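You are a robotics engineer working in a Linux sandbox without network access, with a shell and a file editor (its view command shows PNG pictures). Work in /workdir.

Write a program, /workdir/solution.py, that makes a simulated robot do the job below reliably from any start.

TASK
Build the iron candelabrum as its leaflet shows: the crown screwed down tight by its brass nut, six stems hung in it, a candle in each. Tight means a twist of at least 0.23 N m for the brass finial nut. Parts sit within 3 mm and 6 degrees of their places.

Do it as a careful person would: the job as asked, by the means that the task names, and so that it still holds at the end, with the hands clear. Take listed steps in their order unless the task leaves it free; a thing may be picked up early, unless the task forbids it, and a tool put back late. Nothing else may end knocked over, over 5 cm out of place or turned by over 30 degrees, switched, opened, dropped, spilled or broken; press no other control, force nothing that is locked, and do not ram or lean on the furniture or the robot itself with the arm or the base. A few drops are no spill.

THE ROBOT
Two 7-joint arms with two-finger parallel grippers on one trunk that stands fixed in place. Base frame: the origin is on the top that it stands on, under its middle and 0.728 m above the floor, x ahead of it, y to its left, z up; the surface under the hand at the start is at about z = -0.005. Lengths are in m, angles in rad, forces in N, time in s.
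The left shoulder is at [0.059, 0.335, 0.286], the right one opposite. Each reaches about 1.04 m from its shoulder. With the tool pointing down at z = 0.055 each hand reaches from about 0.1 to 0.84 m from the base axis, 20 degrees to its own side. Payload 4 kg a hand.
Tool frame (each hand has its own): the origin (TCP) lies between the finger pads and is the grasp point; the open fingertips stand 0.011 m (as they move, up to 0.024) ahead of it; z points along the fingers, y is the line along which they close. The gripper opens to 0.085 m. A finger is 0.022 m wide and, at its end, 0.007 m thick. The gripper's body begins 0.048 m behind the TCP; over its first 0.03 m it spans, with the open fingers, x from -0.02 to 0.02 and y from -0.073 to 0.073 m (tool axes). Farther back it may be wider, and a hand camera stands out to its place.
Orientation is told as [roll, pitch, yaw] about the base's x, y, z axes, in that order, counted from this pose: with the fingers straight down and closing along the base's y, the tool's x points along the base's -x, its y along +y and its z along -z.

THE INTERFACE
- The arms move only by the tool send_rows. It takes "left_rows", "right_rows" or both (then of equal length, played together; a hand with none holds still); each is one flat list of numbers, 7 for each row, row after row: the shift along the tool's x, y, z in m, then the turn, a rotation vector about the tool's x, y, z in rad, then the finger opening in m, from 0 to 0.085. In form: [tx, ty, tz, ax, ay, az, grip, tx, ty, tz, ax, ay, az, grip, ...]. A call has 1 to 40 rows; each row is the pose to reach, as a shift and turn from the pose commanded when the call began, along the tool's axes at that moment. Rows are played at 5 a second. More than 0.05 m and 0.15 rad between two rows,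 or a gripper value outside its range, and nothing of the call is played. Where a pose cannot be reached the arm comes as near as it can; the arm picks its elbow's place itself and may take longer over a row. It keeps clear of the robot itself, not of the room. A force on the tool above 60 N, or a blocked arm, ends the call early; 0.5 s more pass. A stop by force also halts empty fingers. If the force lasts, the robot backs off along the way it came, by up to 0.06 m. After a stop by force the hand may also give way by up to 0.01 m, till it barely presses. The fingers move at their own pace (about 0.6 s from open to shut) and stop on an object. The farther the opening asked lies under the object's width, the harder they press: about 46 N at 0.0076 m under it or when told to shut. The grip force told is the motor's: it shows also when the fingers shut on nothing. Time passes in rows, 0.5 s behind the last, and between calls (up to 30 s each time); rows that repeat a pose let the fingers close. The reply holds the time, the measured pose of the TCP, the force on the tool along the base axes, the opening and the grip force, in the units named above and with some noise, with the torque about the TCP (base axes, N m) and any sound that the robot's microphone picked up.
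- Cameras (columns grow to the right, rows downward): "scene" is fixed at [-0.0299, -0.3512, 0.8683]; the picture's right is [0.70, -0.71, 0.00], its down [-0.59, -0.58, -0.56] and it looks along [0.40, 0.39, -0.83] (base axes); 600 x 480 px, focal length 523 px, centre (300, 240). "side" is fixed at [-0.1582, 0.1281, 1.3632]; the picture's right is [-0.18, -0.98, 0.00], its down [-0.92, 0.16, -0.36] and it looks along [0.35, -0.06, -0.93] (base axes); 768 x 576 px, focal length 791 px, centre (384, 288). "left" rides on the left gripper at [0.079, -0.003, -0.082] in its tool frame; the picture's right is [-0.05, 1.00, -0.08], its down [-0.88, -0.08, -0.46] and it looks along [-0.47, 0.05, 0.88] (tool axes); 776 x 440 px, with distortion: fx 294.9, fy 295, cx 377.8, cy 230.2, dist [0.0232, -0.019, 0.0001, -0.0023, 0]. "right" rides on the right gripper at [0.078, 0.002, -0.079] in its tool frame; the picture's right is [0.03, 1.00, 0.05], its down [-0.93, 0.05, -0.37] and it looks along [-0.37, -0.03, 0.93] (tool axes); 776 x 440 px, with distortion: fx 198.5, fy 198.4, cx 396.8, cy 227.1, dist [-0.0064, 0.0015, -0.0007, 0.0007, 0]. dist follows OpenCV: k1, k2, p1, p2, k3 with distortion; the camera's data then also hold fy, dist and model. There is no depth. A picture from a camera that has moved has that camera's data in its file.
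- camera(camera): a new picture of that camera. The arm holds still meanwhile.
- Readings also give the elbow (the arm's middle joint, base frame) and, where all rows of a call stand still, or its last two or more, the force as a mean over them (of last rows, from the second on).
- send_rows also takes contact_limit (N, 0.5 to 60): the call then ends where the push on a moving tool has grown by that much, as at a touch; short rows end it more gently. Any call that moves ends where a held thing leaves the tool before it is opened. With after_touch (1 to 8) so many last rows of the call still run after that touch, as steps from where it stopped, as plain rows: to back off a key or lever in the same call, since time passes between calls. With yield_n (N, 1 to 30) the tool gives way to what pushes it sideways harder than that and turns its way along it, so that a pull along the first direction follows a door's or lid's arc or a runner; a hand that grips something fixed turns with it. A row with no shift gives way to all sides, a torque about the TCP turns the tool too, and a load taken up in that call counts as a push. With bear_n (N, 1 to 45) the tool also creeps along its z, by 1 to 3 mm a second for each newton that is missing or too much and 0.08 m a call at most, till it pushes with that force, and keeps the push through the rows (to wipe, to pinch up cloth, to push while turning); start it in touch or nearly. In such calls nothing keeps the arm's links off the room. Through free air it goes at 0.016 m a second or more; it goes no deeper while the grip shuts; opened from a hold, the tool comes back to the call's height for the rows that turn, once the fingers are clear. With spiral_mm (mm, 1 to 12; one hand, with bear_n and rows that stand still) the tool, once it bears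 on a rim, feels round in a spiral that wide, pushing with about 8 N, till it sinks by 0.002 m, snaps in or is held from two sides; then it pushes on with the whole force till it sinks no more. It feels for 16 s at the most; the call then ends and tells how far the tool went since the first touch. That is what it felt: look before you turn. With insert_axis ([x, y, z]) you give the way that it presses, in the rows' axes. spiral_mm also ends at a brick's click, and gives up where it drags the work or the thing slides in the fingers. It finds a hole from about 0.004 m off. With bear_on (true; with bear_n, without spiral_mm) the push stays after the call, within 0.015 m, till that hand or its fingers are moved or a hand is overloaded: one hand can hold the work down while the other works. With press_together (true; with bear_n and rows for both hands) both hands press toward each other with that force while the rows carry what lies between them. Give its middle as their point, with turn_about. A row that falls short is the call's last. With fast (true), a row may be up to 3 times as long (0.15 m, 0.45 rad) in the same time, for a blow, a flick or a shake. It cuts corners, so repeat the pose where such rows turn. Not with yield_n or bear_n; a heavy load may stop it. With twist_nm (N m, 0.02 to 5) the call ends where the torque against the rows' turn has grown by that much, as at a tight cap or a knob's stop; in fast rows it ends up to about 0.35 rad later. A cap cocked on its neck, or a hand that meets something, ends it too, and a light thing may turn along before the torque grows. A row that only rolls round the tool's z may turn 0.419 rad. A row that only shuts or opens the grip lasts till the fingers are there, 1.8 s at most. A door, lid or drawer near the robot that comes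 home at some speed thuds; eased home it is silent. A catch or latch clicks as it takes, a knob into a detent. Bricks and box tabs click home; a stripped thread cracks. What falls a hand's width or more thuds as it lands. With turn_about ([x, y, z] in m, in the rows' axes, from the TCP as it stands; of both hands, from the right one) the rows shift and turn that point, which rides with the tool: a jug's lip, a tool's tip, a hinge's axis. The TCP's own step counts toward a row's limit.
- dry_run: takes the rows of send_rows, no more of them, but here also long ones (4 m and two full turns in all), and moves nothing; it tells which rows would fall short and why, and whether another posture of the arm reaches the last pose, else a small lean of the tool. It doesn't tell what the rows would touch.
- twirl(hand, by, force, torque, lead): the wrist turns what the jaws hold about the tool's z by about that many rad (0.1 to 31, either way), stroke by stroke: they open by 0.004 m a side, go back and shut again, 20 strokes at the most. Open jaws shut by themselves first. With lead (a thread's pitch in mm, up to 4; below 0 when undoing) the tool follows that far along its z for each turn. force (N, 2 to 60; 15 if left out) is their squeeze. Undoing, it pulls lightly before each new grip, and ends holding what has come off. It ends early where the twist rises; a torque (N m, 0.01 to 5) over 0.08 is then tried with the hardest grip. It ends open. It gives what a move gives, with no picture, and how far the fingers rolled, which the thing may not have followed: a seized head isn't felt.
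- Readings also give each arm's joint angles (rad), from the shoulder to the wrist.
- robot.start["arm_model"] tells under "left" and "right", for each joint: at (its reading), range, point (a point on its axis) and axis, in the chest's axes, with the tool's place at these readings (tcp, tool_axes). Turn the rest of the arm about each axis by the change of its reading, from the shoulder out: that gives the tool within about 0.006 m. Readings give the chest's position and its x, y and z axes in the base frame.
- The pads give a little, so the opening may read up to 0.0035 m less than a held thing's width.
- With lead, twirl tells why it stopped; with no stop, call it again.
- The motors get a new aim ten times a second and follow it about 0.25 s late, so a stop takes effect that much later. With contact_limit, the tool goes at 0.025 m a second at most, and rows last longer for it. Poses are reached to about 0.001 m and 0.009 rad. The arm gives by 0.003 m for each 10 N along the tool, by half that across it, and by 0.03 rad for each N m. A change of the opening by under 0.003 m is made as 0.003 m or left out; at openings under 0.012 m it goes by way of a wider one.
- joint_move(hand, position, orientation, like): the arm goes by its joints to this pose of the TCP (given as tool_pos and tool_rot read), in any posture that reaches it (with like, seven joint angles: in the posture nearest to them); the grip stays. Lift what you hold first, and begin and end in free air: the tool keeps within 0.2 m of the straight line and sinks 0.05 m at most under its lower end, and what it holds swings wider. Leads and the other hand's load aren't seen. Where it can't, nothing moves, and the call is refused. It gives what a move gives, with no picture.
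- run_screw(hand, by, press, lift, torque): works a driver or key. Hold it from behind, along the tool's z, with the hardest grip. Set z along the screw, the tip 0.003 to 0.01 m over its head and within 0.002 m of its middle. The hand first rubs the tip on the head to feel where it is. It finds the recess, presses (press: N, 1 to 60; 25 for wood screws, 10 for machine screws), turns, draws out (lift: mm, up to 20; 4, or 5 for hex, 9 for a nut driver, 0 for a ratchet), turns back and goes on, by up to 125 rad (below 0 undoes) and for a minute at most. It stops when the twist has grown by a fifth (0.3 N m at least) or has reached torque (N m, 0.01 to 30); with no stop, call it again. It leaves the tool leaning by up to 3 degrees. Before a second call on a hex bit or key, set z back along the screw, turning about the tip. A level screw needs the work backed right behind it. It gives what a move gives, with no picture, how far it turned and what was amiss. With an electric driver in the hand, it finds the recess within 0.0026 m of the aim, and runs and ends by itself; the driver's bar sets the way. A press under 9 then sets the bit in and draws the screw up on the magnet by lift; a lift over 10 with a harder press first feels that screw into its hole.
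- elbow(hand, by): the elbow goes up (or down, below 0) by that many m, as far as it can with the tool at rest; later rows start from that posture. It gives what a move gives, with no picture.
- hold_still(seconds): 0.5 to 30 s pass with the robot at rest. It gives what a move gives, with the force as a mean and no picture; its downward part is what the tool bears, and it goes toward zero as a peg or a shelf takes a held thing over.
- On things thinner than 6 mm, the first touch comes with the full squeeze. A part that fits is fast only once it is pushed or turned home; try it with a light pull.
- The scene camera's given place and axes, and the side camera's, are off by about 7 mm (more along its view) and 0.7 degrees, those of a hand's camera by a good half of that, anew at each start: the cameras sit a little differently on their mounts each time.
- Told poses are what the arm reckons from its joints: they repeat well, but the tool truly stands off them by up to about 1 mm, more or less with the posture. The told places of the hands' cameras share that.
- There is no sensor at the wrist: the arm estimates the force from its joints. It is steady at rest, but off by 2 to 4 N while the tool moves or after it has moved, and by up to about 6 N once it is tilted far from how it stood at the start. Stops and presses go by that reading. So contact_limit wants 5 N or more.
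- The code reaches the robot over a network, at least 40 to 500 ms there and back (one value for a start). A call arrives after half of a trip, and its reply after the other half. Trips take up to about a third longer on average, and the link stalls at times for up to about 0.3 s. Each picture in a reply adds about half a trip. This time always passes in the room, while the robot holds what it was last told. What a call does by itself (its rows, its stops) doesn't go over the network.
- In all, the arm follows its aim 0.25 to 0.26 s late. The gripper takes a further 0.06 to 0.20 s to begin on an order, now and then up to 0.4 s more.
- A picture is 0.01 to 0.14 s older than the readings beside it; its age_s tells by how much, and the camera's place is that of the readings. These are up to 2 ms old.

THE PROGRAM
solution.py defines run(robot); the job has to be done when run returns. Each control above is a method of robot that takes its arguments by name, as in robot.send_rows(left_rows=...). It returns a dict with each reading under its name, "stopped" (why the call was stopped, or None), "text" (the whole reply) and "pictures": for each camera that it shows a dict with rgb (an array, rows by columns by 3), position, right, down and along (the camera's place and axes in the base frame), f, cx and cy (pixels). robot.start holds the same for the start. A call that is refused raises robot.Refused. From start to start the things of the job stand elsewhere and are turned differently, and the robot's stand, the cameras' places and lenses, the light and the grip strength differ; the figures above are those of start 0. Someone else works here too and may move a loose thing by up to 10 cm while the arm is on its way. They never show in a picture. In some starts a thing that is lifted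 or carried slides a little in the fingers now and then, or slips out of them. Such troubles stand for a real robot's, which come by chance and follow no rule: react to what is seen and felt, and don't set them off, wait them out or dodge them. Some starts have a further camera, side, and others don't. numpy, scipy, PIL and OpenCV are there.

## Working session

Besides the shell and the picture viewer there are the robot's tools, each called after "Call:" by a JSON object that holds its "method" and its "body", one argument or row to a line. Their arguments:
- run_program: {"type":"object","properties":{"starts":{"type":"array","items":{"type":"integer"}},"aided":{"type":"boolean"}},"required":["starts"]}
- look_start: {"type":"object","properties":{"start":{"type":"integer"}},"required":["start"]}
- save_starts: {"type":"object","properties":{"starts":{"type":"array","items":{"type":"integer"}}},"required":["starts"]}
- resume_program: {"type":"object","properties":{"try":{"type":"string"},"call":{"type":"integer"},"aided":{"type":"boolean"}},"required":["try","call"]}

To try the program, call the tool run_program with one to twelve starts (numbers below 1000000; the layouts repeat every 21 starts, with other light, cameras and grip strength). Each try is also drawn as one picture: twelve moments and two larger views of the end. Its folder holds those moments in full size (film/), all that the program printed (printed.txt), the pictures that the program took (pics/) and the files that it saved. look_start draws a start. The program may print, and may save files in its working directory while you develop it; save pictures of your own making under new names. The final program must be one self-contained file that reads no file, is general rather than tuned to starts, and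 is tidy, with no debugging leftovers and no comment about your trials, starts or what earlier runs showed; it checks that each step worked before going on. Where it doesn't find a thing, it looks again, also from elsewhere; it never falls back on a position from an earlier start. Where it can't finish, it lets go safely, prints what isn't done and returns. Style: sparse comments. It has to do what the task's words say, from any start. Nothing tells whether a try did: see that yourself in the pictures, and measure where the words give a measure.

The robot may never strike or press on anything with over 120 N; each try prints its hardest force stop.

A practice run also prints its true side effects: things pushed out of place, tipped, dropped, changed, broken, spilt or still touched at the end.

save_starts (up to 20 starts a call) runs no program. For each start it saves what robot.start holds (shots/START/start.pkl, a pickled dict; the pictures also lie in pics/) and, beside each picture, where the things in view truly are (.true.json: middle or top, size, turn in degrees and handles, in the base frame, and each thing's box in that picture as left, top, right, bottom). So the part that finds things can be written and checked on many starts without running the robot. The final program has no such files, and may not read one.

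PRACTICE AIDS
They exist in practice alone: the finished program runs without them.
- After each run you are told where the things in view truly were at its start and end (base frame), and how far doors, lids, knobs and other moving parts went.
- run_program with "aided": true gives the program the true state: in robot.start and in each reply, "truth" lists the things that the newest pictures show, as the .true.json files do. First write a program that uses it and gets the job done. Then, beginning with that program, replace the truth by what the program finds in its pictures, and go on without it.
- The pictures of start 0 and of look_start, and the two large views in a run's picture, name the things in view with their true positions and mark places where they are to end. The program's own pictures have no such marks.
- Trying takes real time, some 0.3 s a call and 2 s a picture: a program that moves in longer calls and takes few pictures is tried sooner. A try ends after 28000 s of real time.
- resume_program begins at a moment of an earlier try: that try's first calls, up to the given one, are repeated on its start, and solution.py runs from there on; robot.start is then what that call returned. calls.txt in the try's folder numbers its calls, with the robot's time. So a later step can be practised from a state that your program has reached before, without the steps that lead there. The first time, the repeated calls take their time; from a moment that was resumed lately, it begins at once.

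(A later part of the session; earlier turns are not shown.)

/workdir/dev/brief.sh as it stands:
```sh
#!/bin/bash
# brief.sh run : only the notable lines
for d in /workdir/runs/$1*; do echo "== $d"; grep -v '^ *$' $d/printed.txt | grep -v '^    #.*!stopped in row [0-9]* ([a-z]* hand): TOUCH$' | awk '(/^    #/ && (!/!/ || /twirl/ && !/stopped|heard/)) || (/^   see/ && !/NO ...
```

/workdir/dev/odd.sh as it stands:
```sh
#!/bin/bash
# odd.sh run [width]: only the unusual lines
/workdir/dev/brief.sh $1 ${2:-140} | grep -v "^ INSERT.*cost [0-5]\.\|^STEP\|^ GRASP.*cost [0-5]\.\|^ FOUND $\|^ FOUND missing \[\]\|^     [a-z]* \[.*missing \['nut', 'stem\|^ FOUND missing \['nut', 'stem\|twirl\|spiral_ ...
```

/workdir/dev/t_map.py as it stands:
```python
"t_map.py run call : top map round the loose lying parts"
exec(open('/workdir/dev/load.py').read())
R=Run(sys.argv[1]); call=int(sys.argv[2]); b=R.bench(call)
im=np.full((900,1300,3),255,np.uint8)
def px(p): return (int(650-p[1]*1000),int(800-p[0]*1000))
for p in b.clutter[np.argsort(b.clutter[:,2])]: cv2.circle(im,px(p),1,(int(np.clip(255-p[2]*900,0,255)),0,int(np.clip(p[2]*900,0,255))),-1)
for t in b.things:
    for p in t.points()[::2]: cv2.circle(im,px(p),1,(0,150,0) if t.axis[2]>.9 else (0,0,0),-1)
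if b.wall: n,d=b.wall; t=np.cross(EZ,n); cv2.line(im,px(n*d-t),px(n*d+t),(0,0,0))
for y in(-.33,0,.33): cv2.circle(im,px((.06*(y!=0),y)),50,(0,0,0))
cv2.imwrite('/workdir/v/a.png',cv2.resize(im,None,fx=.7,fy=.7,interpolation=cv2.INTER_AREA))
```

Call:
{"method": "run_program", "body": {
  "starts": [13,22,25,30,27,28,29,31],
  "aided": true
}}

```text
start 13: the program ran to its end; ended at 1045 s after 438 calls; force stops 0; side effects: none; picture: runs/028_start13/film.png
truly, at the start (base frame, m): candelabrum foot middle [0.351, 0.126, 0.069], turned -71.0 degrees; iron crown ring middle [0.262, 0.334, 0.011], turned 105.0 degrees; iron candle stem middle [0.345, -0.08, 0.066], turned -87.0 degrees; thin dinner candle middle [0.216, -0.047, 0.048], turned -87.0 degrees; iron candle stem middle [0.349, -0.147, 0.066], turned -87.0 degrees; thin dinner candle middle [0.218, -0.093, 0.048], turned -87.0 degrees; iron candle stem middle [0.352, -0.214, 0.066], turned -87.0 degrees; thin dinner candle middle [0.221, -0.14, 0.048], turned -87.0 degrees; iron candle stem middle [0.412, -0.076, 0.066], turned -87.0 degrees; thin dinner candle middle [0.224, -0.186, 0.048], turned -87.0 degrees; iron candle stem middle [0.416, -0.143, 0.066], turned -87.0 degrees; thin dinner candle middle [0.226, -0.233, 0.048], turned -87.0 degrees; iron candle stem middle [0.505, -0.199, 0.015], turned 82.0 degrees; thin dinner candle middle [0.229, -0.279, 0.048], turned -87.0 degrees; brass finial nut middle [0.083, 0.076, 0.013], turned 128.0 degrees; candelabrum leaflet middle [0.544, 0.182, 0.118], turned -86.0 degrees
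truly, at the end (base frame, m): candelabrum foot middle [0.351, 0.126, 0.069], turned -71.0 degrees; iron crown ring middle [0.351, 0.126, 0.128], turned 120.0 degrees; iron candle stem middle [0.459, 0.126, 0.108], turned -30.0 degrees; thin dinner candle middle [0.297, 0.033, 0.185], turned -89.0 degrees; iron candle stem middle [0.297, 0.033, 0.108], turned -59.0 degrees; thin dinner candle middle [0.406, 0.034, 0.185], turned -60.0 degrees; iron candle stem middle [0.297, 0.22, 0.108], turned 16.0 degrees; thin dinner candle middle [0.459, 0.126, 0.185], turned -45.0 degrees; iron candle stem middle [0.405, 0.219, 0.108], turned -105.0 degrees; thin dinner candle middle [0.244, 0.125, 0.185], turned -105.0 degrees; iron candle stem middle [0.244, 0.125, 0.108], turned -150.0 degrees; thin dinner candle middle [0.406, 0.219, 0.185], turned -30.0 degrees; iron candle stem middle [0.406, 0.033, 0.108], turned 180.0 degrees; thin dinner candle middle [0.298, 0.22, 0.185], turned 15.0 degrees; brass finial nut middle [0.351, 0.126, 0.148], turned -86.0 degrees; opened syrah bottle middle [0.055, 0.522, 0.145], turned 62.0 degrees

start 22: the program ran to its end; ended at 1317 s after 539 calls; force stops 0; side effects: open red tipped; open red was pushed out of place; picture: runs/028_start22/film.png
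truly, at the start (base frame, m): candelabrum foot middle [0.186, -0.201, 0.069], turned 105.0 degrees; iron crown ring middle [0.212, 0.068, 0.011], turned -99.0 degrees; iron candle stem middle [0.41, -0.442, 0.066], turned -89.0 degrees; thin dinner candle middle [0.283, -0.404, 0.048], turned -89.0 degrees; iron candle stem middle [0.411, -0.51, 0.066], turned -89.0 degrees; thin dinner candle middle [0.284, -0.452, 0.048], turned -89.0 degrees; iron candle stem middle [0.412, -0.579, 0.066], turned -89.0 degrees; thin dinner candle middle [0.285, -0.499, 0.048], turned -89.0 degrees; iron candle stem middle [0.494, -0.398, 0.066], turned -154.0 degrees; thin dinner candle middle [0.286, -0.547, 0.048], turned -89.0 degrees; iron candle stem middle [0.48, -0.509, 0.066], turned -89.0 degrees; thin dinner candle middle [0.287, -0.594, 0.048], turned -89.0 degrees; iron candle stem middle [0.555, -0.588, 0.014], turned -4.0 degrees; thin dinner candle middle [0.288, -0.642, 0.048], turned -89.0 degrees; brass finial nut middle [0.39, -0.24, 0.012], turned -175.0 degrees; candelabrum leaflet middle [0.548, -0.14, 0.139], turned -88.0 degrees
truly, at the end (base frame, m): candelabrum foot middle [0.207, -0.166, 0.069], turned 105.0 degrees; iron crown ring middle [0.207, -0.167, 0.129], turned -100.0 degrees; iron candle stem middle [0.124, -0.096, 0.109], turned -70.0 degrees; thin dinner candle middle [0.291, -0.237, 0.187], turned -115.0 degrees; iron candle stem middle [0.104, -0.203, 0.109], turned -100.0 degrees; thin dinner candle middle [0.188, -0.274, 0.187], turned -106.0 degrees; iron candle stem middle [0.188, -0.274, 0.109], turned -115.0 degrees; thin dinner candle middle [0.31, -0.13, 0.187], turned -2.0 degrees; iron candle stem middle [0.31, -0.13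, 0.109], turned -58.0 degrees; thin dinner candle middle [0.227, -0.059, 0.187], turned 19.0 degrees; iron candle stem middle [0.227, -0.059, 0.109], turned 4.0 degrees; thin dinner candle middle [0.124, -0.096, 0.187], turned 27.0 degrees; iron candle stem middle [0.291, -0.237, 0.109], turned 50.0 degrees; thin dinner candle middle [0.105, -0.203, 0.187], turned -55.0 degrees; brass finial nut middle [0.207, -0.166, 0.149], turned -138.0 degrees; framed grape picture middle [0.123, -0.635, 0.078], turned -165.0 degrees

start 25: the program ran to its end; ended at 1109 s after 455 calls; force stops 0; side effects: none; picture: runs/028_start25/film.png
truly, at the start (base frame, m): candelabrum foot middle [0.37, 0.158, 0.072], turned -106.0 degrees; iron crown ring middle [0.328, 0.492, 0.01], turned 42.0 degrees; iron candle stem middle [0.423, -0.01, 0.069], turned -84.0 degrees; thin dinner candle middle [0.275, 0.019, 0.049], turned -84.0 degrees; iron candle stem middle [0.43, -0.081, 0.069], turned -84.0 degrees; thin dinner candle middle [0.28, -0.031, 0.049], turned -84.0 degrees; iron candle stem middle [0.411, -0.198, 0.069], turned 126.0 degrees; thin dinner candle middle [0.286, -0.081, 0.049], turned -84.0 degrees; iron candle stem middle [0.61, 0.007, 0.014], turned -83.0 degrees; thin dinner candle middle [0.291, -0.131, 0.049], turned -84.0 degrees; iron candle stem middle [0.502, -0.074, 0.069], turned -84.0 degrees; thin dinner candle middle [0.296, -0.181, 0.049], turned -84.0 degrees; iron candle stem middle [0.608, -0.119, 0.014], turned 135.0 degrees; thin dinner candle middle [0.301, -0.231, 0.049], turned -84.0 degrees; brass finial nut middle [0.129, 0.242, 0.012], turned 100.0 degrees; tumbler middle [0.521, -0.263, 0.044], turned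 79.0 degrees
truly, at the end (base frame, m): candelabrum foot middle [0.37, 0.158, 0.072], turned -106.0 degrees; iron crown ring middle [0.37, 0.157, 0.135], turned 40.0 degrees; iron candle stem middle [0.459, 0.23, 0.114], turned -20.0 degrees; thin dinner candle middle [0.391, 0.045, 0.197], turned -92.0 degrees; iron candle stem middle [0.262, 0.196, 0.114], turned -80.0 degrees; thin dinner candle middle [0.282, 0.082, 0.196], turned -65.0 degrees; iron candle stem middle [0.479, 0.117, 0.114], turned -149.0 degrees; thin dinner candle middle [0.479, 0.117, 0.198], turned -50.0 degrees; iron candle stem middle [0.39, 0.043, 0.114], turned 157.0 degrees; thin dinner candle middle [0.46, 0.23, 0.196], turned -36.0 degrees; iron candle stem middle [0.282, 0.083, 0.114], turned -64.0 degrees; thin dinner candle middle [0.262, 0.196, 0.196], turned -87.0 degrees; iron candle stem middle [0.351, 0.27, 0.114], turned 23.0 degrees; thin dinner candle middle [0.35, 0.27, 0.196], turned -80.0 degrees; brass finial nut middle [0.37, 0.158, 0.156], turned 146.0 degrees; turned oak post middle [0.151, -0.611, 0.034], turned -84.0 degrees

start 30: the program ran to its end; ended at 1444 s after 586 calls; force stops 0; side effects: none; picture: runs/028_start30/film.png
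truly, at the start (base frame, m): candelabrum foot middle [0.409, 0.077, 0.063], turned -79.0 degrees; iron crown ring middle [0.341, 0.391, 0.006], turned 66.0 degrees; iron candle stem middle [0.399, -0.105, 0.061], turned -96.0 degrees; thin dinner candle middle [0.277, -0.053, 0.042], turned -96.0 degrees; iron candle stem middle [0.392, -0.172, 0.061], turned -96.0 degrees; thin dinner candle middle [0.272, -0.1, 0.042], turned -96.0 degrees; iron candle stem middle [0.385, -0.239, 0.061], turned -96.0 degrees; thin dinner candle middle [0.268, -0.146, 0.042], turned -96.0 degrees; iron candle stem middle [0.466, -0.112, 0.061], turned -96.0 degrees; thin dinner candle middle [0.263, -0.193, 0.042], turned -96.0 degrees; iron candle stem middle [0.565, -0.147, 0.01], turned -108.0 degrees; thin dinner candle middle [0.258, -0.239, 0.042], turned -96.0 degrees; iron candle stem middle [0.54, -0.233, 0.01], turned -139.0 degrees; thin dinner candle middle [0.253, -0.286, 0.042], turned -96.0 degrees; brass finial nut middle [0.184, 0.155, 0.008], turned -23.0 degrees; candelabrum leaflet middle [0.639, 0.117, 0.125], turned -97.0 degrees
truly, at the end (base frame, m): candelabrum foot middle [0.405, 0.077, 0.063], turned -80.0 degrees; iron crown ring middle [0.406, 0.077, 0.123], turned 60.0 degrees; iron candle stem middle [0.514, 0.076, 0.103], turned -60.0 degrees; thin dinner candle middle [0.458, -0.017, 0.18], turned -91.0 degrees; iron candle stem middle [0.298, 0.077, 0.103], turned -119.0 degrees; thin dinner candle middle [0.514, 0.076, 0.18], turned -37.0 degrees; iron candle stem middle [0.353, 0.17, 0.103], turned 14.0 degrees; thin dinner candle middle [0.352, 0.169, 0.18], turned -55.0 degrees; iron candle stem middle [0.352, -0.017, 0.103], turned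 -59.0 degrees; thin dinner candle middle [0.353, -0.017, 0.18], turned -31.0 degrees; iron candle stem middle [0.459, -0.017, 0.103], turned 96.0 degrees; thin dinner candle middle [0.461, 0.169, 0.18], turned -45.0 degrees; iron candle stem middle [0.461, 0.169, 0.103], turned 165.0 degrees; thin dinner candle middle [0.299, 0.079, 0.18], turned -122.0 degrees; brass finial nut middle [0.405, 0.077, 0.142], turned -80.0 degrees; turned oak post middle [0.003, -0.62, 0.061], turned -96.0 degrees

start 27: the program ran to its end; ended at 1296 s after 495 calls; force stops 0; side effects: none; picture: runs/028_start27/film.png
truly, at the start (base frame, m): candelabrum foot middle [0.411, 0.219, 0.065], turned -157.0 degrees; iron crown ring middle [0.26, 0.434, 0.007], turned -7.0 degrees; iron candle stem middle [0.433, -0.047, 0.062], turned -85.0 degrees; thin dinner candle middle [0.303, -0.017, 0.044], turned -85.0 degrees; iron candle stem middle [0.438, -0.115, 0.062], turned -85.0 degrees; thin dinner candle middle [0.307, -0.064, 0.044], turned -85.0 degrees; iron candle stem middle [0.444, -0.183, 0.062], turned -85.0 degrees; thin dinner candle middle [0.312, -0.111, 0.044], turned -85.0 degrees; iron candle stem middle [0.501, -0.041, 0.062], turned -85.0 degrees; thin dinner candle middle [0.316, -0.159, 0.044], turned -85.0 degrees; iron candle stem middle [0.584, -0.063, 0.01], turned 33.0 degrees; thin dinner candle middle [0.32, -0.206, 0.044], turned -85.0 degrees; iron candle stem middle [0.546, -0.202, 0.062], turned -33.0 degrees; thin dinner candle middle [0.324, -0.253, 0.044], turned -85.0 degrees; brass finial nut middle [0.182, 0.147, 0.009], turned -117.0 degrees; small red wine bottle middle [0.342, -0.461, 0.03], turned 95.0 degrees
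truly, at the end (base frame, m): candelabrum foot middle [0.409, 0.221, 0.065], turned -167.0 degrees; iron crown ring middle [0.41, 0.221, 0.125], turned -20.0 degrees; iron candle stem middle [0.513, 0.184, 0.105], turned -80.0 degrees; thin dinner candle middle [0.326, 0.151, 0.183], turned -80.0 degrees; iron candle stem middle [0.429, 0.113, 0.105], turned -79.0 degrees; thin dinner candle middle [0.429, 0.111, 0.183], turned -80.0 degrees; iron candle stem middle [0.326, 0.151, 0.105], turned -109.0 degrees; thin dinner candle middle [0.514, 0.184, 0.183], turned -35.0 degrees; iron candle stem middle [0.493, 0.291, 0.105], turned -50.0 degrees; thin dinner candle middle [0.493, 0.291, 0.183], turned -19.0 degrees; iron candle stem middle [0.391, 0.328, 0.105], turned 145.0 degrees; thin dinner candle middle [0.392, 0.328, 0.183], turned -20.0 degrees; iron candle stem middle [0.307, 0.258, 0.105], turned 50.0 degrees; thin dinner candle middle [0.307, 0.259, 0.183], turned -95.0 degrees; brass finial nut middle [0.409, 0.221, 0.145], turned 98.0 degrees; turned oak post middle [0.161, -0.605, 0.068], turned -85.0 degrees

start 28: the program ran to its end; ended at 1191 s after 495 calls; force stops 0; side effects: none; picture: runs/028_start28/film.png
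truly, at the start (base frame, m): candelabrum foot middle [0.223, 0.016, 0.064], turned 53.0 degrees; iron crown ring middle [0.266, 0.275, 0.007], turned 177.0 degrees; iron candle stem middle [0.274, -0.198, 0.062], turned -96.0 degrees; thin dinner candle middle [0.158, -0.146, 0.043], turned -96.0 degrees; iron candle stem middle [0.267, -0.265, 0.062], turned -96.0 degrees; thin dinner candle middle [0.154, -0.193, 0.043], turned -96.0 degrees; iron candle stem middle [0.26, -0.333, 0.062], turned -96.0 degrees; thin dinner candle middle [0.149, -0.24, 0.043], turned -96.0 degrees; iron candle stem middle [0.341, -0.205, 0.062], turned -96.0 degrees; thin dinner candle middle [0.144, -0.286, 0.043], turned -96.0 degrees; iron candle stem middle [0.433, -0.272, 0.011], turned -148.0 degrees; thin dinner candle middle [0.139, -0.333, 0.043], turned -96.0 degrees; iron candle stem middle [0.328, -0.339, 0.062], turned -96.0 degrees; thin dinner candle middle [0.135, -0.379, 0.043], turned -96.0 degrees; brass finial nut middle [0.075, 0.163, 0.009], turned -67.0 degrees; candelabrum leaflet middle [0.518, 0.045, 0.126], turned -96.0 degrees
truly, at the end (base frame, m): candelabrum foot middle [0.223, 0.016, 0.064], turned 53.0 degrees; iron crown ring middle [0.223, 0.015, 0.124], turned -150.0 degrees; iron candle stem middle [0.317, -0.038, 0.104], turned -119.0 degrees; thin dinner candle middle [0.224, -0.093, 0.181], turned -75.0 degrees; iron candle stem middle [0.224, -0.093, 0.104], turned -105.0 degrees; thin dinner candle middle [0.318, -0.038, 0.181], turned -74.0 degrees; iron candle stem middle [0.13, -0.039, 0.104], turned -168.0 degrees; thin dinner candle middle [0.131, -0.039, 0.181], turned -90.0 degrees; iron candle stem middle [0.315, 0.07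, 0.104], turned -35.0 degrees; thin dinner candle middle [0.316, 0.071, 0.181], turned -89.0 degrees; iron candle stem middle [0.222, 0.124, 0.104], turned -67.0 degrees; thin dinner candle middle [0.13, 0.068, 0.181], turned -149.0 degrees; iron candle stem middle [0.13, 0.068, 0.104], turned -104.0 degrees; thin dinner candle middle [0.222, 0.124, 0.181], turned -87.0 degrees; brass finial nut middle [0.223, 0.016, 0.144], turned 23.0 degrees; carafe middle [0.092, 0.516, 0.114], turned 91.0 degrees

start 29: the program ran to its end; ended at 1146 s after 478 calls; force stops 0; side effects: none; picture: runs/028_start29/film.png
truly, at the start (base frame, m): candelabrum foot middle [0.342, 0.053, 0.07], turned -135.0 degrees; iron crown ring middle [0.415, 0.354, 0.008], turned -84.0 degrees; iron candle stem middle [0.43, -0.167, 0.067], turned -93.0 degrees; thin dinner candle middle [0.297, -0.117, 0.047], turned -93.0 degrees; iron candle stem middle [0.426, -0.239, 0.067], turned -93.0 degrees; thin dinner candle middle [0.295, -0.167, 0.047], turned -93.0 degrees; iron candle stem middle [0.422, -0.311, 0.067], turned -93.0 degrees; thin dinner candle middle [0.292, -0.217, 0.047], turned -93.0 degrees; iron candle stem middle [0.502, -0.171, 0.067], turned -93.0 degrees; thin dinner candle middle [0.289, -0.267, 0.047], turned -93.0 degrees; iron candle stem middle [0.498, -0.243, 0.067], turned -93.0 degrees; thin dinner candle middle [0.286, -0.316, 0.047], turned -93.0 degrees; iron candle stem middle [0.494, -0.315, 0.067], turned -93.0 degrees; thin dinner candle middle [0.283, -0.366, 0.047], turned -93.0 degrees; brass finial nut middle [0.136, 0.25, 0.01], turned 78.0 degrees; small red wine bottle middle [0.245, -0.61, 0.074], turned 87.0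 degrees
truly, at the end (base frame, m): candelabrum foot middle [0.342, 0.054, 0.07], turned -135.0 degrees; iron crown ring middle [0.342, 0.054, 0.133], turned -90.0 degrees; iron candle stem middle [0.442, -0.004, 0.112], turned -76.0 degrees; thin dinner candle middle [0.342, -0.061, 0.194], turned -75.0 degrees; iron candle stem middle [0.243, -0.004, 0.112], turned -75.0 degrees; thin dinner candle middle [0.442, -0.004, 0.194], turned -68.0 degrees; iron candle stem middle [0.243, 0.112, 0.112], turned -76.0 degrees; thin dinner candle middle [0.243, -0.004, 0.194], turned -75.0 degrees; iron candle stem middle [0.343, -0.061, 0.112], turned -45.0 degrees; thin dinner candle middle [0.442, 0.113, 0.194], turned -61.0 degrees; iron candle stem middle [0.442, 0.111, 0.112], turned -60.0 degrees; thin dinner candle middle [0.343, 0.168, 0.194], turned -90.0 degrees; iron candle stem middle [0.343, 0.168, 0.112], turned -90.0 degrees; thin dinner candle middle [0.243, 0.111, 0.194], turned -15.0 degrees; brass finial nut middle [0.342, 0.054, 0.154], turned -34.0 degrees; turned oak post middle [0.033, -0.609, 0.115], turned -93.0 degrees

start 31: the program ran to its end; ended at 1098 s after 472 calls; force stops 0; side effects: none; picture: runs/028_start31/film.png
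truly, at the start (base frame, m): candelabrum foot middle [0.279, 0.087, 0.068], turned -114.0 degrees; iron crown ring middle [0.47, 0.404, 0.008], turned -21.0 degrees; iron candle stem middle [0.209, -0.097, 0.065], turned -134.0 degrees; thin dinner candle middle [0.153, 0.015, 0.046], turned -134.0 degrees; iron candle stem middle [0.161, -0.147, 0.065], turned -134.0 degrees; thin dinner candle middle [0.119, -0.019, 0.046], turned -134.0 degrees; iron candle stem middle [0.089, -0.138, 0.012], turned 101.0 degrees; thin dinner candle middle [0.086, -0.054, 0.046], turned -134.0 degrees; iron candle stem middle [0.31, -0.216, 0.012], turned 57.0 degrees; thin dinner candle middle [0.052, -0.089, 0.046], turned -134.0 degrees; iron candle stem middle [0.211, -0.195, 0.065], turned -134.0 degrees; thin dinner candle middle [0.018, -0.124, 0.046], turned -134.0 degrees; iron candle stem middle [0.162, -0.246, 0.065], turned -134.0 degrees; thin dinner candle middle [-0.016, -0.159, 0.046], turned -134.0 degrees; brass finial nut middle [0.257, 0.302, 0.01], turned 144.0 degrees; candelabrum leaflet middle [0.606, 0.045, 0.14], turned -134.0 degrees
truly, at the end (base frame, m): candelabrum foot middle [0.279, 0.087, 0.068], turned -114.0 degrees; iron crown ring middle [0.279, 0.086, 0.129], turned -70.0 degrees; iron candle stem middle [0.207, 0.001, 0.109], turned -130.0 degrees; thin dinner candle middle [0.207, 0.001, 0.189], turned -130.0 degrees; iron candle stem middle [0.316, -0.019, 0.109], turned -115.0 degrees; thin dinner candle middle [0.315, -0.019, 0.188], turned -100.0 degrees; iron candle stem middle [0.351, 0.171, 0.109], turned 82.0 degrees; thin dinner candle middle [0.169, 0.106, 0.189], turned -115.0 degrees; iron candle stem middle [0.241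, 0.191, 0.109], turned -27.0 degrees; thin dinner candle middle [0.389, 0.066, 0.189], turned -86.0 degrees; iron candle stem middle [0.389, 0.066, 0.109], turned -85.0 degrees; thin dinner candle middle [0.352, 0.171, 0.189], turned -70.0 degrees; iron candle stem middle [0.169, 0.106, 0.109], turned -145.0 degrees; thin dinner candle middle [0.241, 0.191, 0.189], turned -70.0 degrees; brass finial nut middle [0.279, 0.087, 0.15], turned -4.0 degrees
```

```bash
cd /workdir; sed -i 's/| uniq -c/| grep -v "missing \\[\\] hints\\|SLOW jump by 0\\|^ ROUTE.*hazard 0.0.0.0.0.0\\|^ LAY\\|^ INSERT.*cost [6-9]\\." | uniq -c/' dev/odd.sh; for s in 13 22 25 30 27 28 29 31; do dev/odd.sh 028_start$s 125 | head -32; done
```

```text
== /workdir/runs/028_start13
 GRASP nut [91.6 56.1 14.8] t90.9 right cost 8.1 lean 15 w30/39 way [0.0 0.0 110.0]
 INSERT nut [350.9 126.5 133.8] t0.0 right cost 10.0 lean 75 w30/38 way [0.0 -0.0 9.6]
The candelabrum is built.
END t1045 cpu65 calls 438 pics 109
== /workdir/runs/028_start22
the stem has moved in the fingers
  askew stem [201.5 164.1 60.4] t75.5 m 0.61 0.19 0.19 0.18  TRUE [5.1 -5.8 -8.0] t60
no free way for the left arm
 INSPECTED stem [200.1 159.7 59.6] t74.1 slid [-4.3 1.5 1.6] m 0.16 0.17 0.15  TRUE [5.8 -1.6 -7.5] t61
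      5 no free way for the left arm
the stem has moved in the fingers
  askew stem [307.0 137.1 60.7] t75.6 m 0.15 0.19 0.22 0.22  TRUE [3.1 -5.3 -7.3] t63
 INSPECTED stem [313.3 133.2 52.5] t73.7 slid [6.1 2.0 9.2] m 0.20 0.21 0.20  TRUE [-0.7 -0.8 -0.9] t64
      6 no free way for the left arm
The candelabrum is built.
END t1317 cpu114 calls 539 pics 124
== /workdir/runs/028_start25
the candle did not find its seat
  askew candle [282.1 82.1 168.8] t0.4 m 0.51 0.52 0.51 0.63  TRUE [-0.1 0.6 12.6] t1
      3 no free way for the right arm
 INSPECTED candle [283.0 85.2 204.6] t1.0 slid [1.0 0.7 -3.2] m 0.23 0.23 0.20  TRUE [0.0 0.7 -1.2] t1
The candelabrum is built.
END t1109 cpu72 calls 455 pics 113
== /workdir/runs/028_start30
   see stem [519.0 -123.1 -3.8] t75.7 moved [2.3 3.6 0.1] m0.13 n1 NOT SEEN  TRUE [-52.5 26.3 0.5] t76
the stem is not where it should be
   see stem [407.9 248.0 -3.3] t75.6 moved [-2.7 -0.6 -0.1] m0.18 n1 NOT SEEN  TRUE [7.1 -1.0 -1.1] t76
the stem is not where it should be
the candle did not find its seat
  askew candle [349.9 -18.4 154.8] t0.3 m 0.74 0.74 0.74 0.59  TRUE [0.3 0.3 12.0] t0
no free way for the right arm
 INSPECTED candle [350.6 -18.5 191.6] t2.4 slid [3.6 0.2 -4.2] m 0.24 0.17 0.12  TRUE [-0.9 -0.8 -2.8] t2
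the candle did not find its seat
  askew candle [352.5 -17.9 155.4] t0.5 m 0.69 0.69 0.70 0.64  TRUE [-0.4 -0.5 11.4] t0
 INSPECTED candle [352.0 -15.7 189.3] t1.2 slid [2.1 0.6 -2.7] m 0.21 0.16 0.19  TRUE [0.2 0.6 -2.5] t1
the candle did not find its seat
  askew candle [299.0 76.8 153.7] t0.6 m 0.67 0.67 0.67 0.67  TRUE [0.2 -1.2 13.1] t1
      2 no free way for the right arm
 INSPECTED candle [299.4 76.9 191.7] t3.5 slid [4.7 1.0 -4.1] m 0.21 0.24 0.29  TRUE [0.1 -1.1 -2.9] t2
The candelabrum is built.
END t1444 cpu103 calls 586 pics 143
== /workdir/runs/028_start27
     candle [303.4 -16.1 -1.4] t0.4 m0.56 missing ['stem'] hints ['[581.1 -37.8 5.5]']
   see stem [578.1 -11.0 -3.1] t76.0 moved [0.1 -0.0 -0.2] m0.36 n2 NOT SEEN  TRUE [4.5 55.6 -0.1] t76
the stem is not where it should be
The candelabrum is built.
END t1296 cpu81 calls 495 pics 121
== /workdir/runs/028_start28
   see stem [216.8 321.4 -3.4] t75.6 moved [-3.1 -0.5 0.2] m0.28 n1 NOT SEEN  TRUE [4.3 8.4 1.0] t76
the stem is not where it should be
    #297 send_ l t806 [302.9 259.7 92.1] F [ 0. -1. -2.] w0.0 contact_limit=15 !stopped in row 12 (left hand): the held thing
the stem slipped out of the left hand
The candelabrum is built.
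END t1191 cpu79 calls 495 pics 121
== /workdir/runs/028_start29
 GRASP nut [128.5 228.7 10.5] t92.4 right cost 6.1 lean 15 w32/49 way [0.0 0.0 110.0]
    #119 send_ l t253 [279.4 310.5 105.8] F [ 0. -0.  1.] w0.0 contact_limit=15 !stopped in row 17 (left hand): the held thin
the nut slipped out of the left hand
The candelabrum is built.
END t1146 cpu62 calls 478 pics 116
== /workdir/runs/028_start31
 ROUTE right legs 4 len 2.8 hazard 0.0/1.5/0.0 gap 30/17/30 cpu 1.1
The candelabrum is built.
END t1098 cpu70 calls 472 pics 113
```

View /workdir/runs/028_start22/film.png

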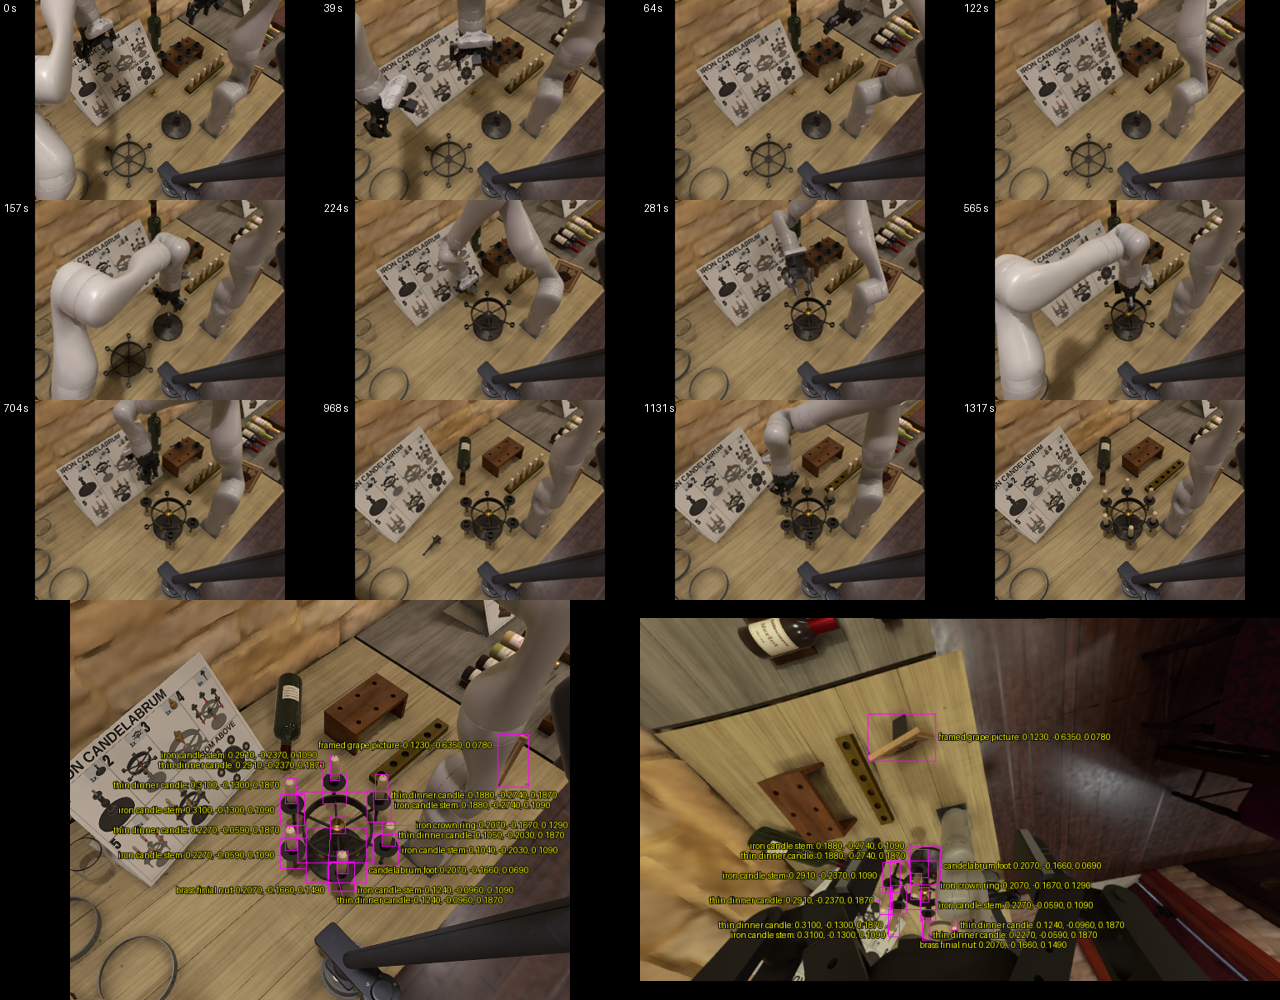

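```bash
cd /workdir && grep -B28 -A1 -m1 "moved in the fingers" runs/028_start22/printed.txt | cut -c1-130; cat dev/t_moved.py; python dev/t_moved.py 028_start22 | head -20; python dev/t_map.py 028_start22 250
```

```text
   see crown [207.4 -166.9 115.7] t0.0 moved [0.1 0.1 -0.1] m0.79 n1 yaw19.7  TRUE [-0.4 -0.1 0.1] t0
    #279 send_ r t770 [193.2 -268.1 262.5] F [-0.  2. -2.] w24.1 contact_limit=7
   held stem [187.3 -275.3 142.3] t0.3 slid [-0.6 0.1 0.1] m 0.68 0.69 0.69  TRUE [0.5 1.1 1.1] t0
   see crown [207.3 -167.1 115.7] t0.0 moved [-0.1 -0.1 0.0] m0.78 n1 yaw19.7  TRUE [-0.3 0.1 0.1] t0
    #281 send_ r t771 [193.7 -267.7 257.2] F [-1.  1. -2.] w24.1 contact_limit=7
    #282 send_ r t776 [192.9 -268.4 174.0] F [-2.  2. -0.] w24.1 contact_limit=6 !stopped in row 23 (right hand): TOUCH
   inserted, off [-0.2 -0.4 -0.8]
    #283 send_ r t778 [192.9 -268.4 174.0] F [-2.  2. -1.] w42.9
    #284 send_ r t780 [217.7 -238.8 239.0] F [-1.  3. -2.] w42.9
   see stem [187.7 -274.6 54.4] t0.4 moved [-0.0 -0.0 -0.2] m0.74 n1   TRUE [-0.0 0.4 0.0] t0
STEP at call 285 t780 cpu48 [1, 1, 5, 0]
 GRASP stem [580.0 -541.5 1.5] t75.8 right cost 2.3 lean 14 w5/21 way [0.0 0.0 110.0]
    #286 send_ r t787 [217.6 -239.0 238.8] F [-1.  3. -2.] w20.7
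    #287 joint r t789 [340.1 -296.3 341.8] F [ 0.  1. -1.] w20.7
    #288 joint r t791 [548.7 -602.2 135.3] F [-1. -2. -0.] w20.7
   see stem [579.7 -541.4 1.2] t75.6 moved [-0.3 0.1 -0.3] m0.59 n1   TRUE [-0.6 0.5 -0.7] t76
    #290 send_ r t794 [548.5 -602.6 94.2] F [-1. -1. -3.] w20.7 contact_limit=8
   see stem [579.6 -541.7 0.7] t75.5 moved [-0.1 -0.2 -0.4] m0.61 n2   TRUE [-0.5 0.7 -0.4] t76
    #292 send_ r t796 [545.7 -607.0 60.1] F [-0.  1. -1.] w20.7 contact_limit=8
    #293 send_ r t798 [545.8 -607.0 60.3] F [-0.  1. -0.] w4.1
    #294 send_ r t803 [546.6 -606.4 170.4] F [-2.  3. -3.] w4.1 contact_limit=15
    #295 joint r t806 [544.0 -650.0 255.1] F [-1.  2. -4.] w4.1
    #296 joint r t808 [532.7 -676.3 358.4] F [-1.  2. -5.] w4.1
    #297 joint r t810 [598.6 -364.0 375.1] F [-3.  0. -4.] w3.7
    #298 joint r t812 [462.0 -71.7 422.7] F [-4. -1. -4.] w3.7
    #299 joint r t814 [385.0 54.3 270.7] F [-2. -2. -3.] w3.7
    #300 joint r t815 [252.2 111.8 119.7] F [-0. -0. -4.] w3.7
 LAY stem [201.6 164.6 0.7] t75.6 right cost 4.7 lean 14 w4/22 way [0.0 0.0 60.0]
the stem has moved in the fingers
  askew stem [201.5 164.1 60.4] t75.5 m 0.61 0.19 0.19 0.18  TRUE [5.1 -5.8 -8.0] t60
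import pickle,sys,numpy as np
for name in sys.argv[1:]:
    raw=pickle.load(open('/workdir/runs/'+name+'/states.pkl','rb'))[1]; last={}
    for r in raw:
        for x in r[2] or []:
            n=x['name']
            if n.split()[-1] in('stem','candle','nut','ring'): continue
            if n not in last or np.linalg.norm(np.subtract(x['centre'],last[n][0]))>.004: print(name,r[0],n,x['centre'],x['size'],x['tilt'],'(last seen %s)'%(last[n][1]) if n in last else '')
            last[n]=(x['centre'],r[0])
028_start22 5 candelabrum foot [0.186, -0.201, 0.069] [0.143, 0.143, 0.144] 0 
028_start22 5 opened merlot bottle [0.638, -0.475, 0.156] [0.075, 0.075, 0.317] 0 
028_start22 11 oak stave [0.266, 0.463, 0.097] [0.042, 0.025, 0.188] 1 
028_start22 13 oak stave [0.211, 0.462, 0.097] [0.042, 0.025, 0.188] 1 (last seen 11)
028_start22 21 wide cask hoop [0.289, 0.319, 0.005] [0.159, 0.159, 0.016] 0 
028_start22 23 candelabrum leaflet [0.548, -0.14, 0.139] [0.449, 0.206, 0.283] 0 
028_start22 30 oak stave [0.32, 0.464, 0.097] [0.042, 0.025, 0.188] 1 (last seen 19)
028_start22 39 oak stave [0.318, 0.541, 0.097] [0.042, 0.025, 0.188] 1 (last seen 37)
028_start22 48 framed grape picture [0.123, -0.635, 0.078] [0.122, 0.086, 0.161] 0 
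028_start22 76 candelabrum foot [0.207, -0.166, 0.069] [0.143, 0.143, 0.144] 0 (last seen 68)
028_start22 289 opened merlot bottle [0.647, -0.481, 0.156] [0.075, 0.075, 0.317] 0 (last seen 270)
028_start22 358 candelabrum leaflet [0.589, 0.008, 0.139] [0.449, 0.206, 0.283] 0 (last seen 285)
028_start22 527 oak stave [0.21, 0.539, 0.097] [0.042, 0.025, 0.188] 1 (last seen 41)
028_start22 533 opened merlot bottle [0.579, -0.337, 0.034] [0.075, 0.075, 0.317] 90 (last seen 291)
```

View /workdir/v/a.png

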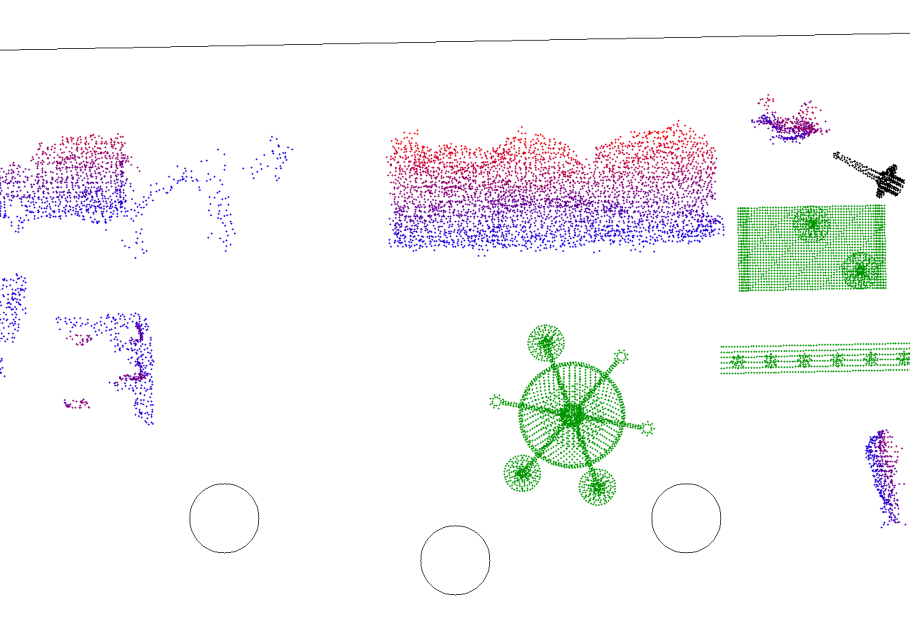

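```bash
cd /workdir && wc -l src/*.py && cat src/55_bench.py
```

```text
   111 src/00_base.py
    78 src/10_kin.py
    86 src/15_hand.py
    86 src/20_view.py
   163 src/30_shape.py
    41 src/35_parts.py
   111 src/40_fit.py
    76 src/42_calib.py
    85 src/43_stereo.py
    82 src/45_find.py
   185 src/47_small.py
   132 src/55_bench.py
   192 src/60_arm.py
    49 src/70_plan.py
   208 src/72_grips.py
   119 src/80_look.py
   148 src/82_stock.py
   216 src/85_skills.py
   282 src/90_job.py
  2450 total
# ---------------------------------------------------------------- what is known of the workplace

AREA = (-0.15, -0.9), (0.85, 0.8)
TALLEST = 0.35


class Bench:
    """Ghosts are things that may or may not be there: the arms keep clear of them too."""

    def __init__(self):
        self.table, self.wall, self.size = 0.0, None, 1.0
        self.things, self.ghosts = [], []
        self.depths = []
        self.surface = self.clutter = np.zeros((0, 3))
        self.cells = Grid(*AREA, 0.02)
        self.unseen = np.full(self.cells.points.shape[:2], TALLEST)
        self.outside = np.ones_like(self.unseen)

    def all(self, shape):
        return [thing for thing in self.things if thing.shape is shape]

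    def the(self, shape):
        return next(iter(self.all(shape)), None)

    def seats(self, shape):
        """Where things of this shape belong, as far as what carries them is in place: pairs of seat and carrier."""
        if shape is FOOT:
            return [(foot, None) for foot in self.all(FOOT)]
        below, spots = SEATS.get(shape, (FOOT, ()))
        return [(Thing(shape, carrier.T @ pose(p=spot * self.size), self.size), carrier) for carrier in self.mounted(below) for spot in spots]

    def mounted(self, shape):
        seats = self.seats(shape)
        return [thing for thing in self.all(shape) if any(thing.is_at(seat, 0.016 if shape is NUT else 0.006) for seat, _ in seats)]

    def free_seats(self, shape):
        mounted = self.mounted(shape)
        return [(seat, carrier) for seat, carrier in self.seats(shape) if not any(thing.is_at(seat, 0.02) for thing in mounted)]

    def assembly(self):
        return [thing for shape in (FOOT, *SEATS) for thing in self.mounted(shape)]

    def holes(self, shape):
        """Where things of this shape stand in the kit as it is laid out."""
        holder, spots = HOLES.get(shape, (None, ()))
        return [(Thing(shape, carrier.T @ pose(p=spot * self.size), self.size), carrier) for carrier in self.all(holder) for spot in spots]

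    def empty_places(self, shape):
        return [place for place, _ in self.holes(shape) + self.seats(shape) if not any(thing.is_at(place, 0.022) for thing in self.things)]

    def extent(self, margin):
        points = np.vstack([thing.points()[:, :2] for thing in self.things + self.ghosts])
        return np.maximum(points.min(axis=0) - margin, AREA[0]), np.minimum(points.max(axis=0) + margin, AREA[1])

    def correct(self, thing, found):
        """Moves a thing to where it was found; the candelabrum moves as a whole."""
        change = found.T @ inverse(thing.T)
        whole = thing.shape in (FOOT, CROWN) and thing in self.assembly()
        for part in self.assembly() if whole else [thing]:
            part.T = change @ part.T

    def add(self, thing):
        self.things.append(thing)
        self.outside = np.minimum(self.outside, spatial.cKDTree(thing.points()[::9, :2]).query(self.cells.points)[0])
        if len(self.all(thing.shape)) == COUNTS[thing.shape]:
            self.ghosts = [ghost for ghost in self.ghosts if ghost.shape is not thing.shape]

    def lose(self, thing):
        """Gives up a thing that is not where it was, with all that it carried."""
        for other in [other for other in self.things if self.socket(other) is thing]:
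            self.lose(other)
        self.things.remove(thing)
        self.ghosts.append(thing)

    def loose(self, shape):
        mounted = self.mounted(shape)
        return [thing for thing in self.all(shape) if thing not in mounted]

    def solid(self, without=()):
        return np.vstack([thing.points() for thing in self.things + self.ghosts if thing not in without] + [self.clutter])

    def socket(self, thing):
        """What the thing is stuck in or on, if anything."""
        places = self.holes(thing.shape) + self.seats(thing.shape)
        return next((carrier for place, carrier in places if thing.is_at(place, 0.022)), None)

    def chart(self, depths):
        """Notes the surfaces, and up to which height each cell of the top may hide something."""
        self.depths += depths
        self.surface = surfaces(self.depths)
        self.wall = wall_plane(self.surface) or self.wall
        space = Grid((*AREA[0], 0.03), (*AREA[1], TALLEST), 0.02).points
        agree, deny, _ = poll(self.depths, space.reshape(-1, 3))
        clear = ((deny >= 2) & (deny > agree)).reshape(space.shape[:3])
        self.unseen = ndimage.median_filter(np.where(clear, space[..., 2], TALLEST).min(axis=2), 3)
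        self.sift()

    def sift(self):
        """Keeps as clutter the surfaces that the table, the wall and the known things do not explain."""
        points = self.surface[self.surface[:, 2] > self.table + 0.018]
        if self.wall:
            points = points[points @ self.wall[0] < self.wall[1] - 0.025]
        away = np.ones(len(points))
        if self.things:
            away = spatial.cKDTree(np.vstack([t.points() for t in self.things])).query(points, distance_upper_bound=0.1)[0]
        points, away = points[away > 0.014], away[away > 0.014]
        cells = tuple(((points - points.min(axis=0, initial=0)) / 0.01).astype(int).T)
        filled = np.zeros([c.max(initial=0) + 1 for c in cells], bool)
        filled[cells] = True
        labels = ndimage.label(filled, np.ones((3, 3, 3)))[0][cells]
        self.clutter = points[np.bincount(labels, away > 0.04)[labels] >= 12]

    def fence(self, bases):
        """Notes how far each cell lies outside the zone that the kit and the arms' bases span."""
        sides = spatial.ConvexHull(np.vstack([thing.points() for thing in self.things] + bases)[:, :2]).equations
        self.outside = np.max(self.cells.points @ sides[:, :2].T + sides[:, 2], axis=-1)

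    def beyond(self, points):
        return ndimage.map_coordinates(self.outside, self.cells.index(points[..., :2]), order=1, mode='nearest')

    def hazard(self, balls):
        """How deep each set of balls dips into space where something may stand: glass, the unseen, or a thing that was moved."""
        centres, radii = balls[..., :3], balls[..., 3]
        unseen = ndimage.map_coordinates(self.unseen, self.cells.index(centres[..., :2]), order=1, mode='nearest')
        tallest = TALLEST + (np.clip(6 * (centres @ self.wall[0] + radii + 0.1 - self.wall[1]), 0, 1) if self.wall else 0)
        heights = np.maximum(unseen - 0.03, tallest * np.clip((self.beyond(centres) + radii - 0.05) / 0.06, -0.1, 1))
        for ghost in self.ghosts:
            near = norm(centres[..., :2] - ghost.at(0)[:2]) - radii < (0.24 if ghost.shape in (FOOT, CROWN) else 0.14)
            heights = np.maximum(heights, np.where(near, ghost.points()[:, 2].max() + 0.02, -1))
        return 100 * np.sum(np.clip(heights - centres[..., 2] + radii, 0, 0.1) * (radii + 0.002), -1)
```

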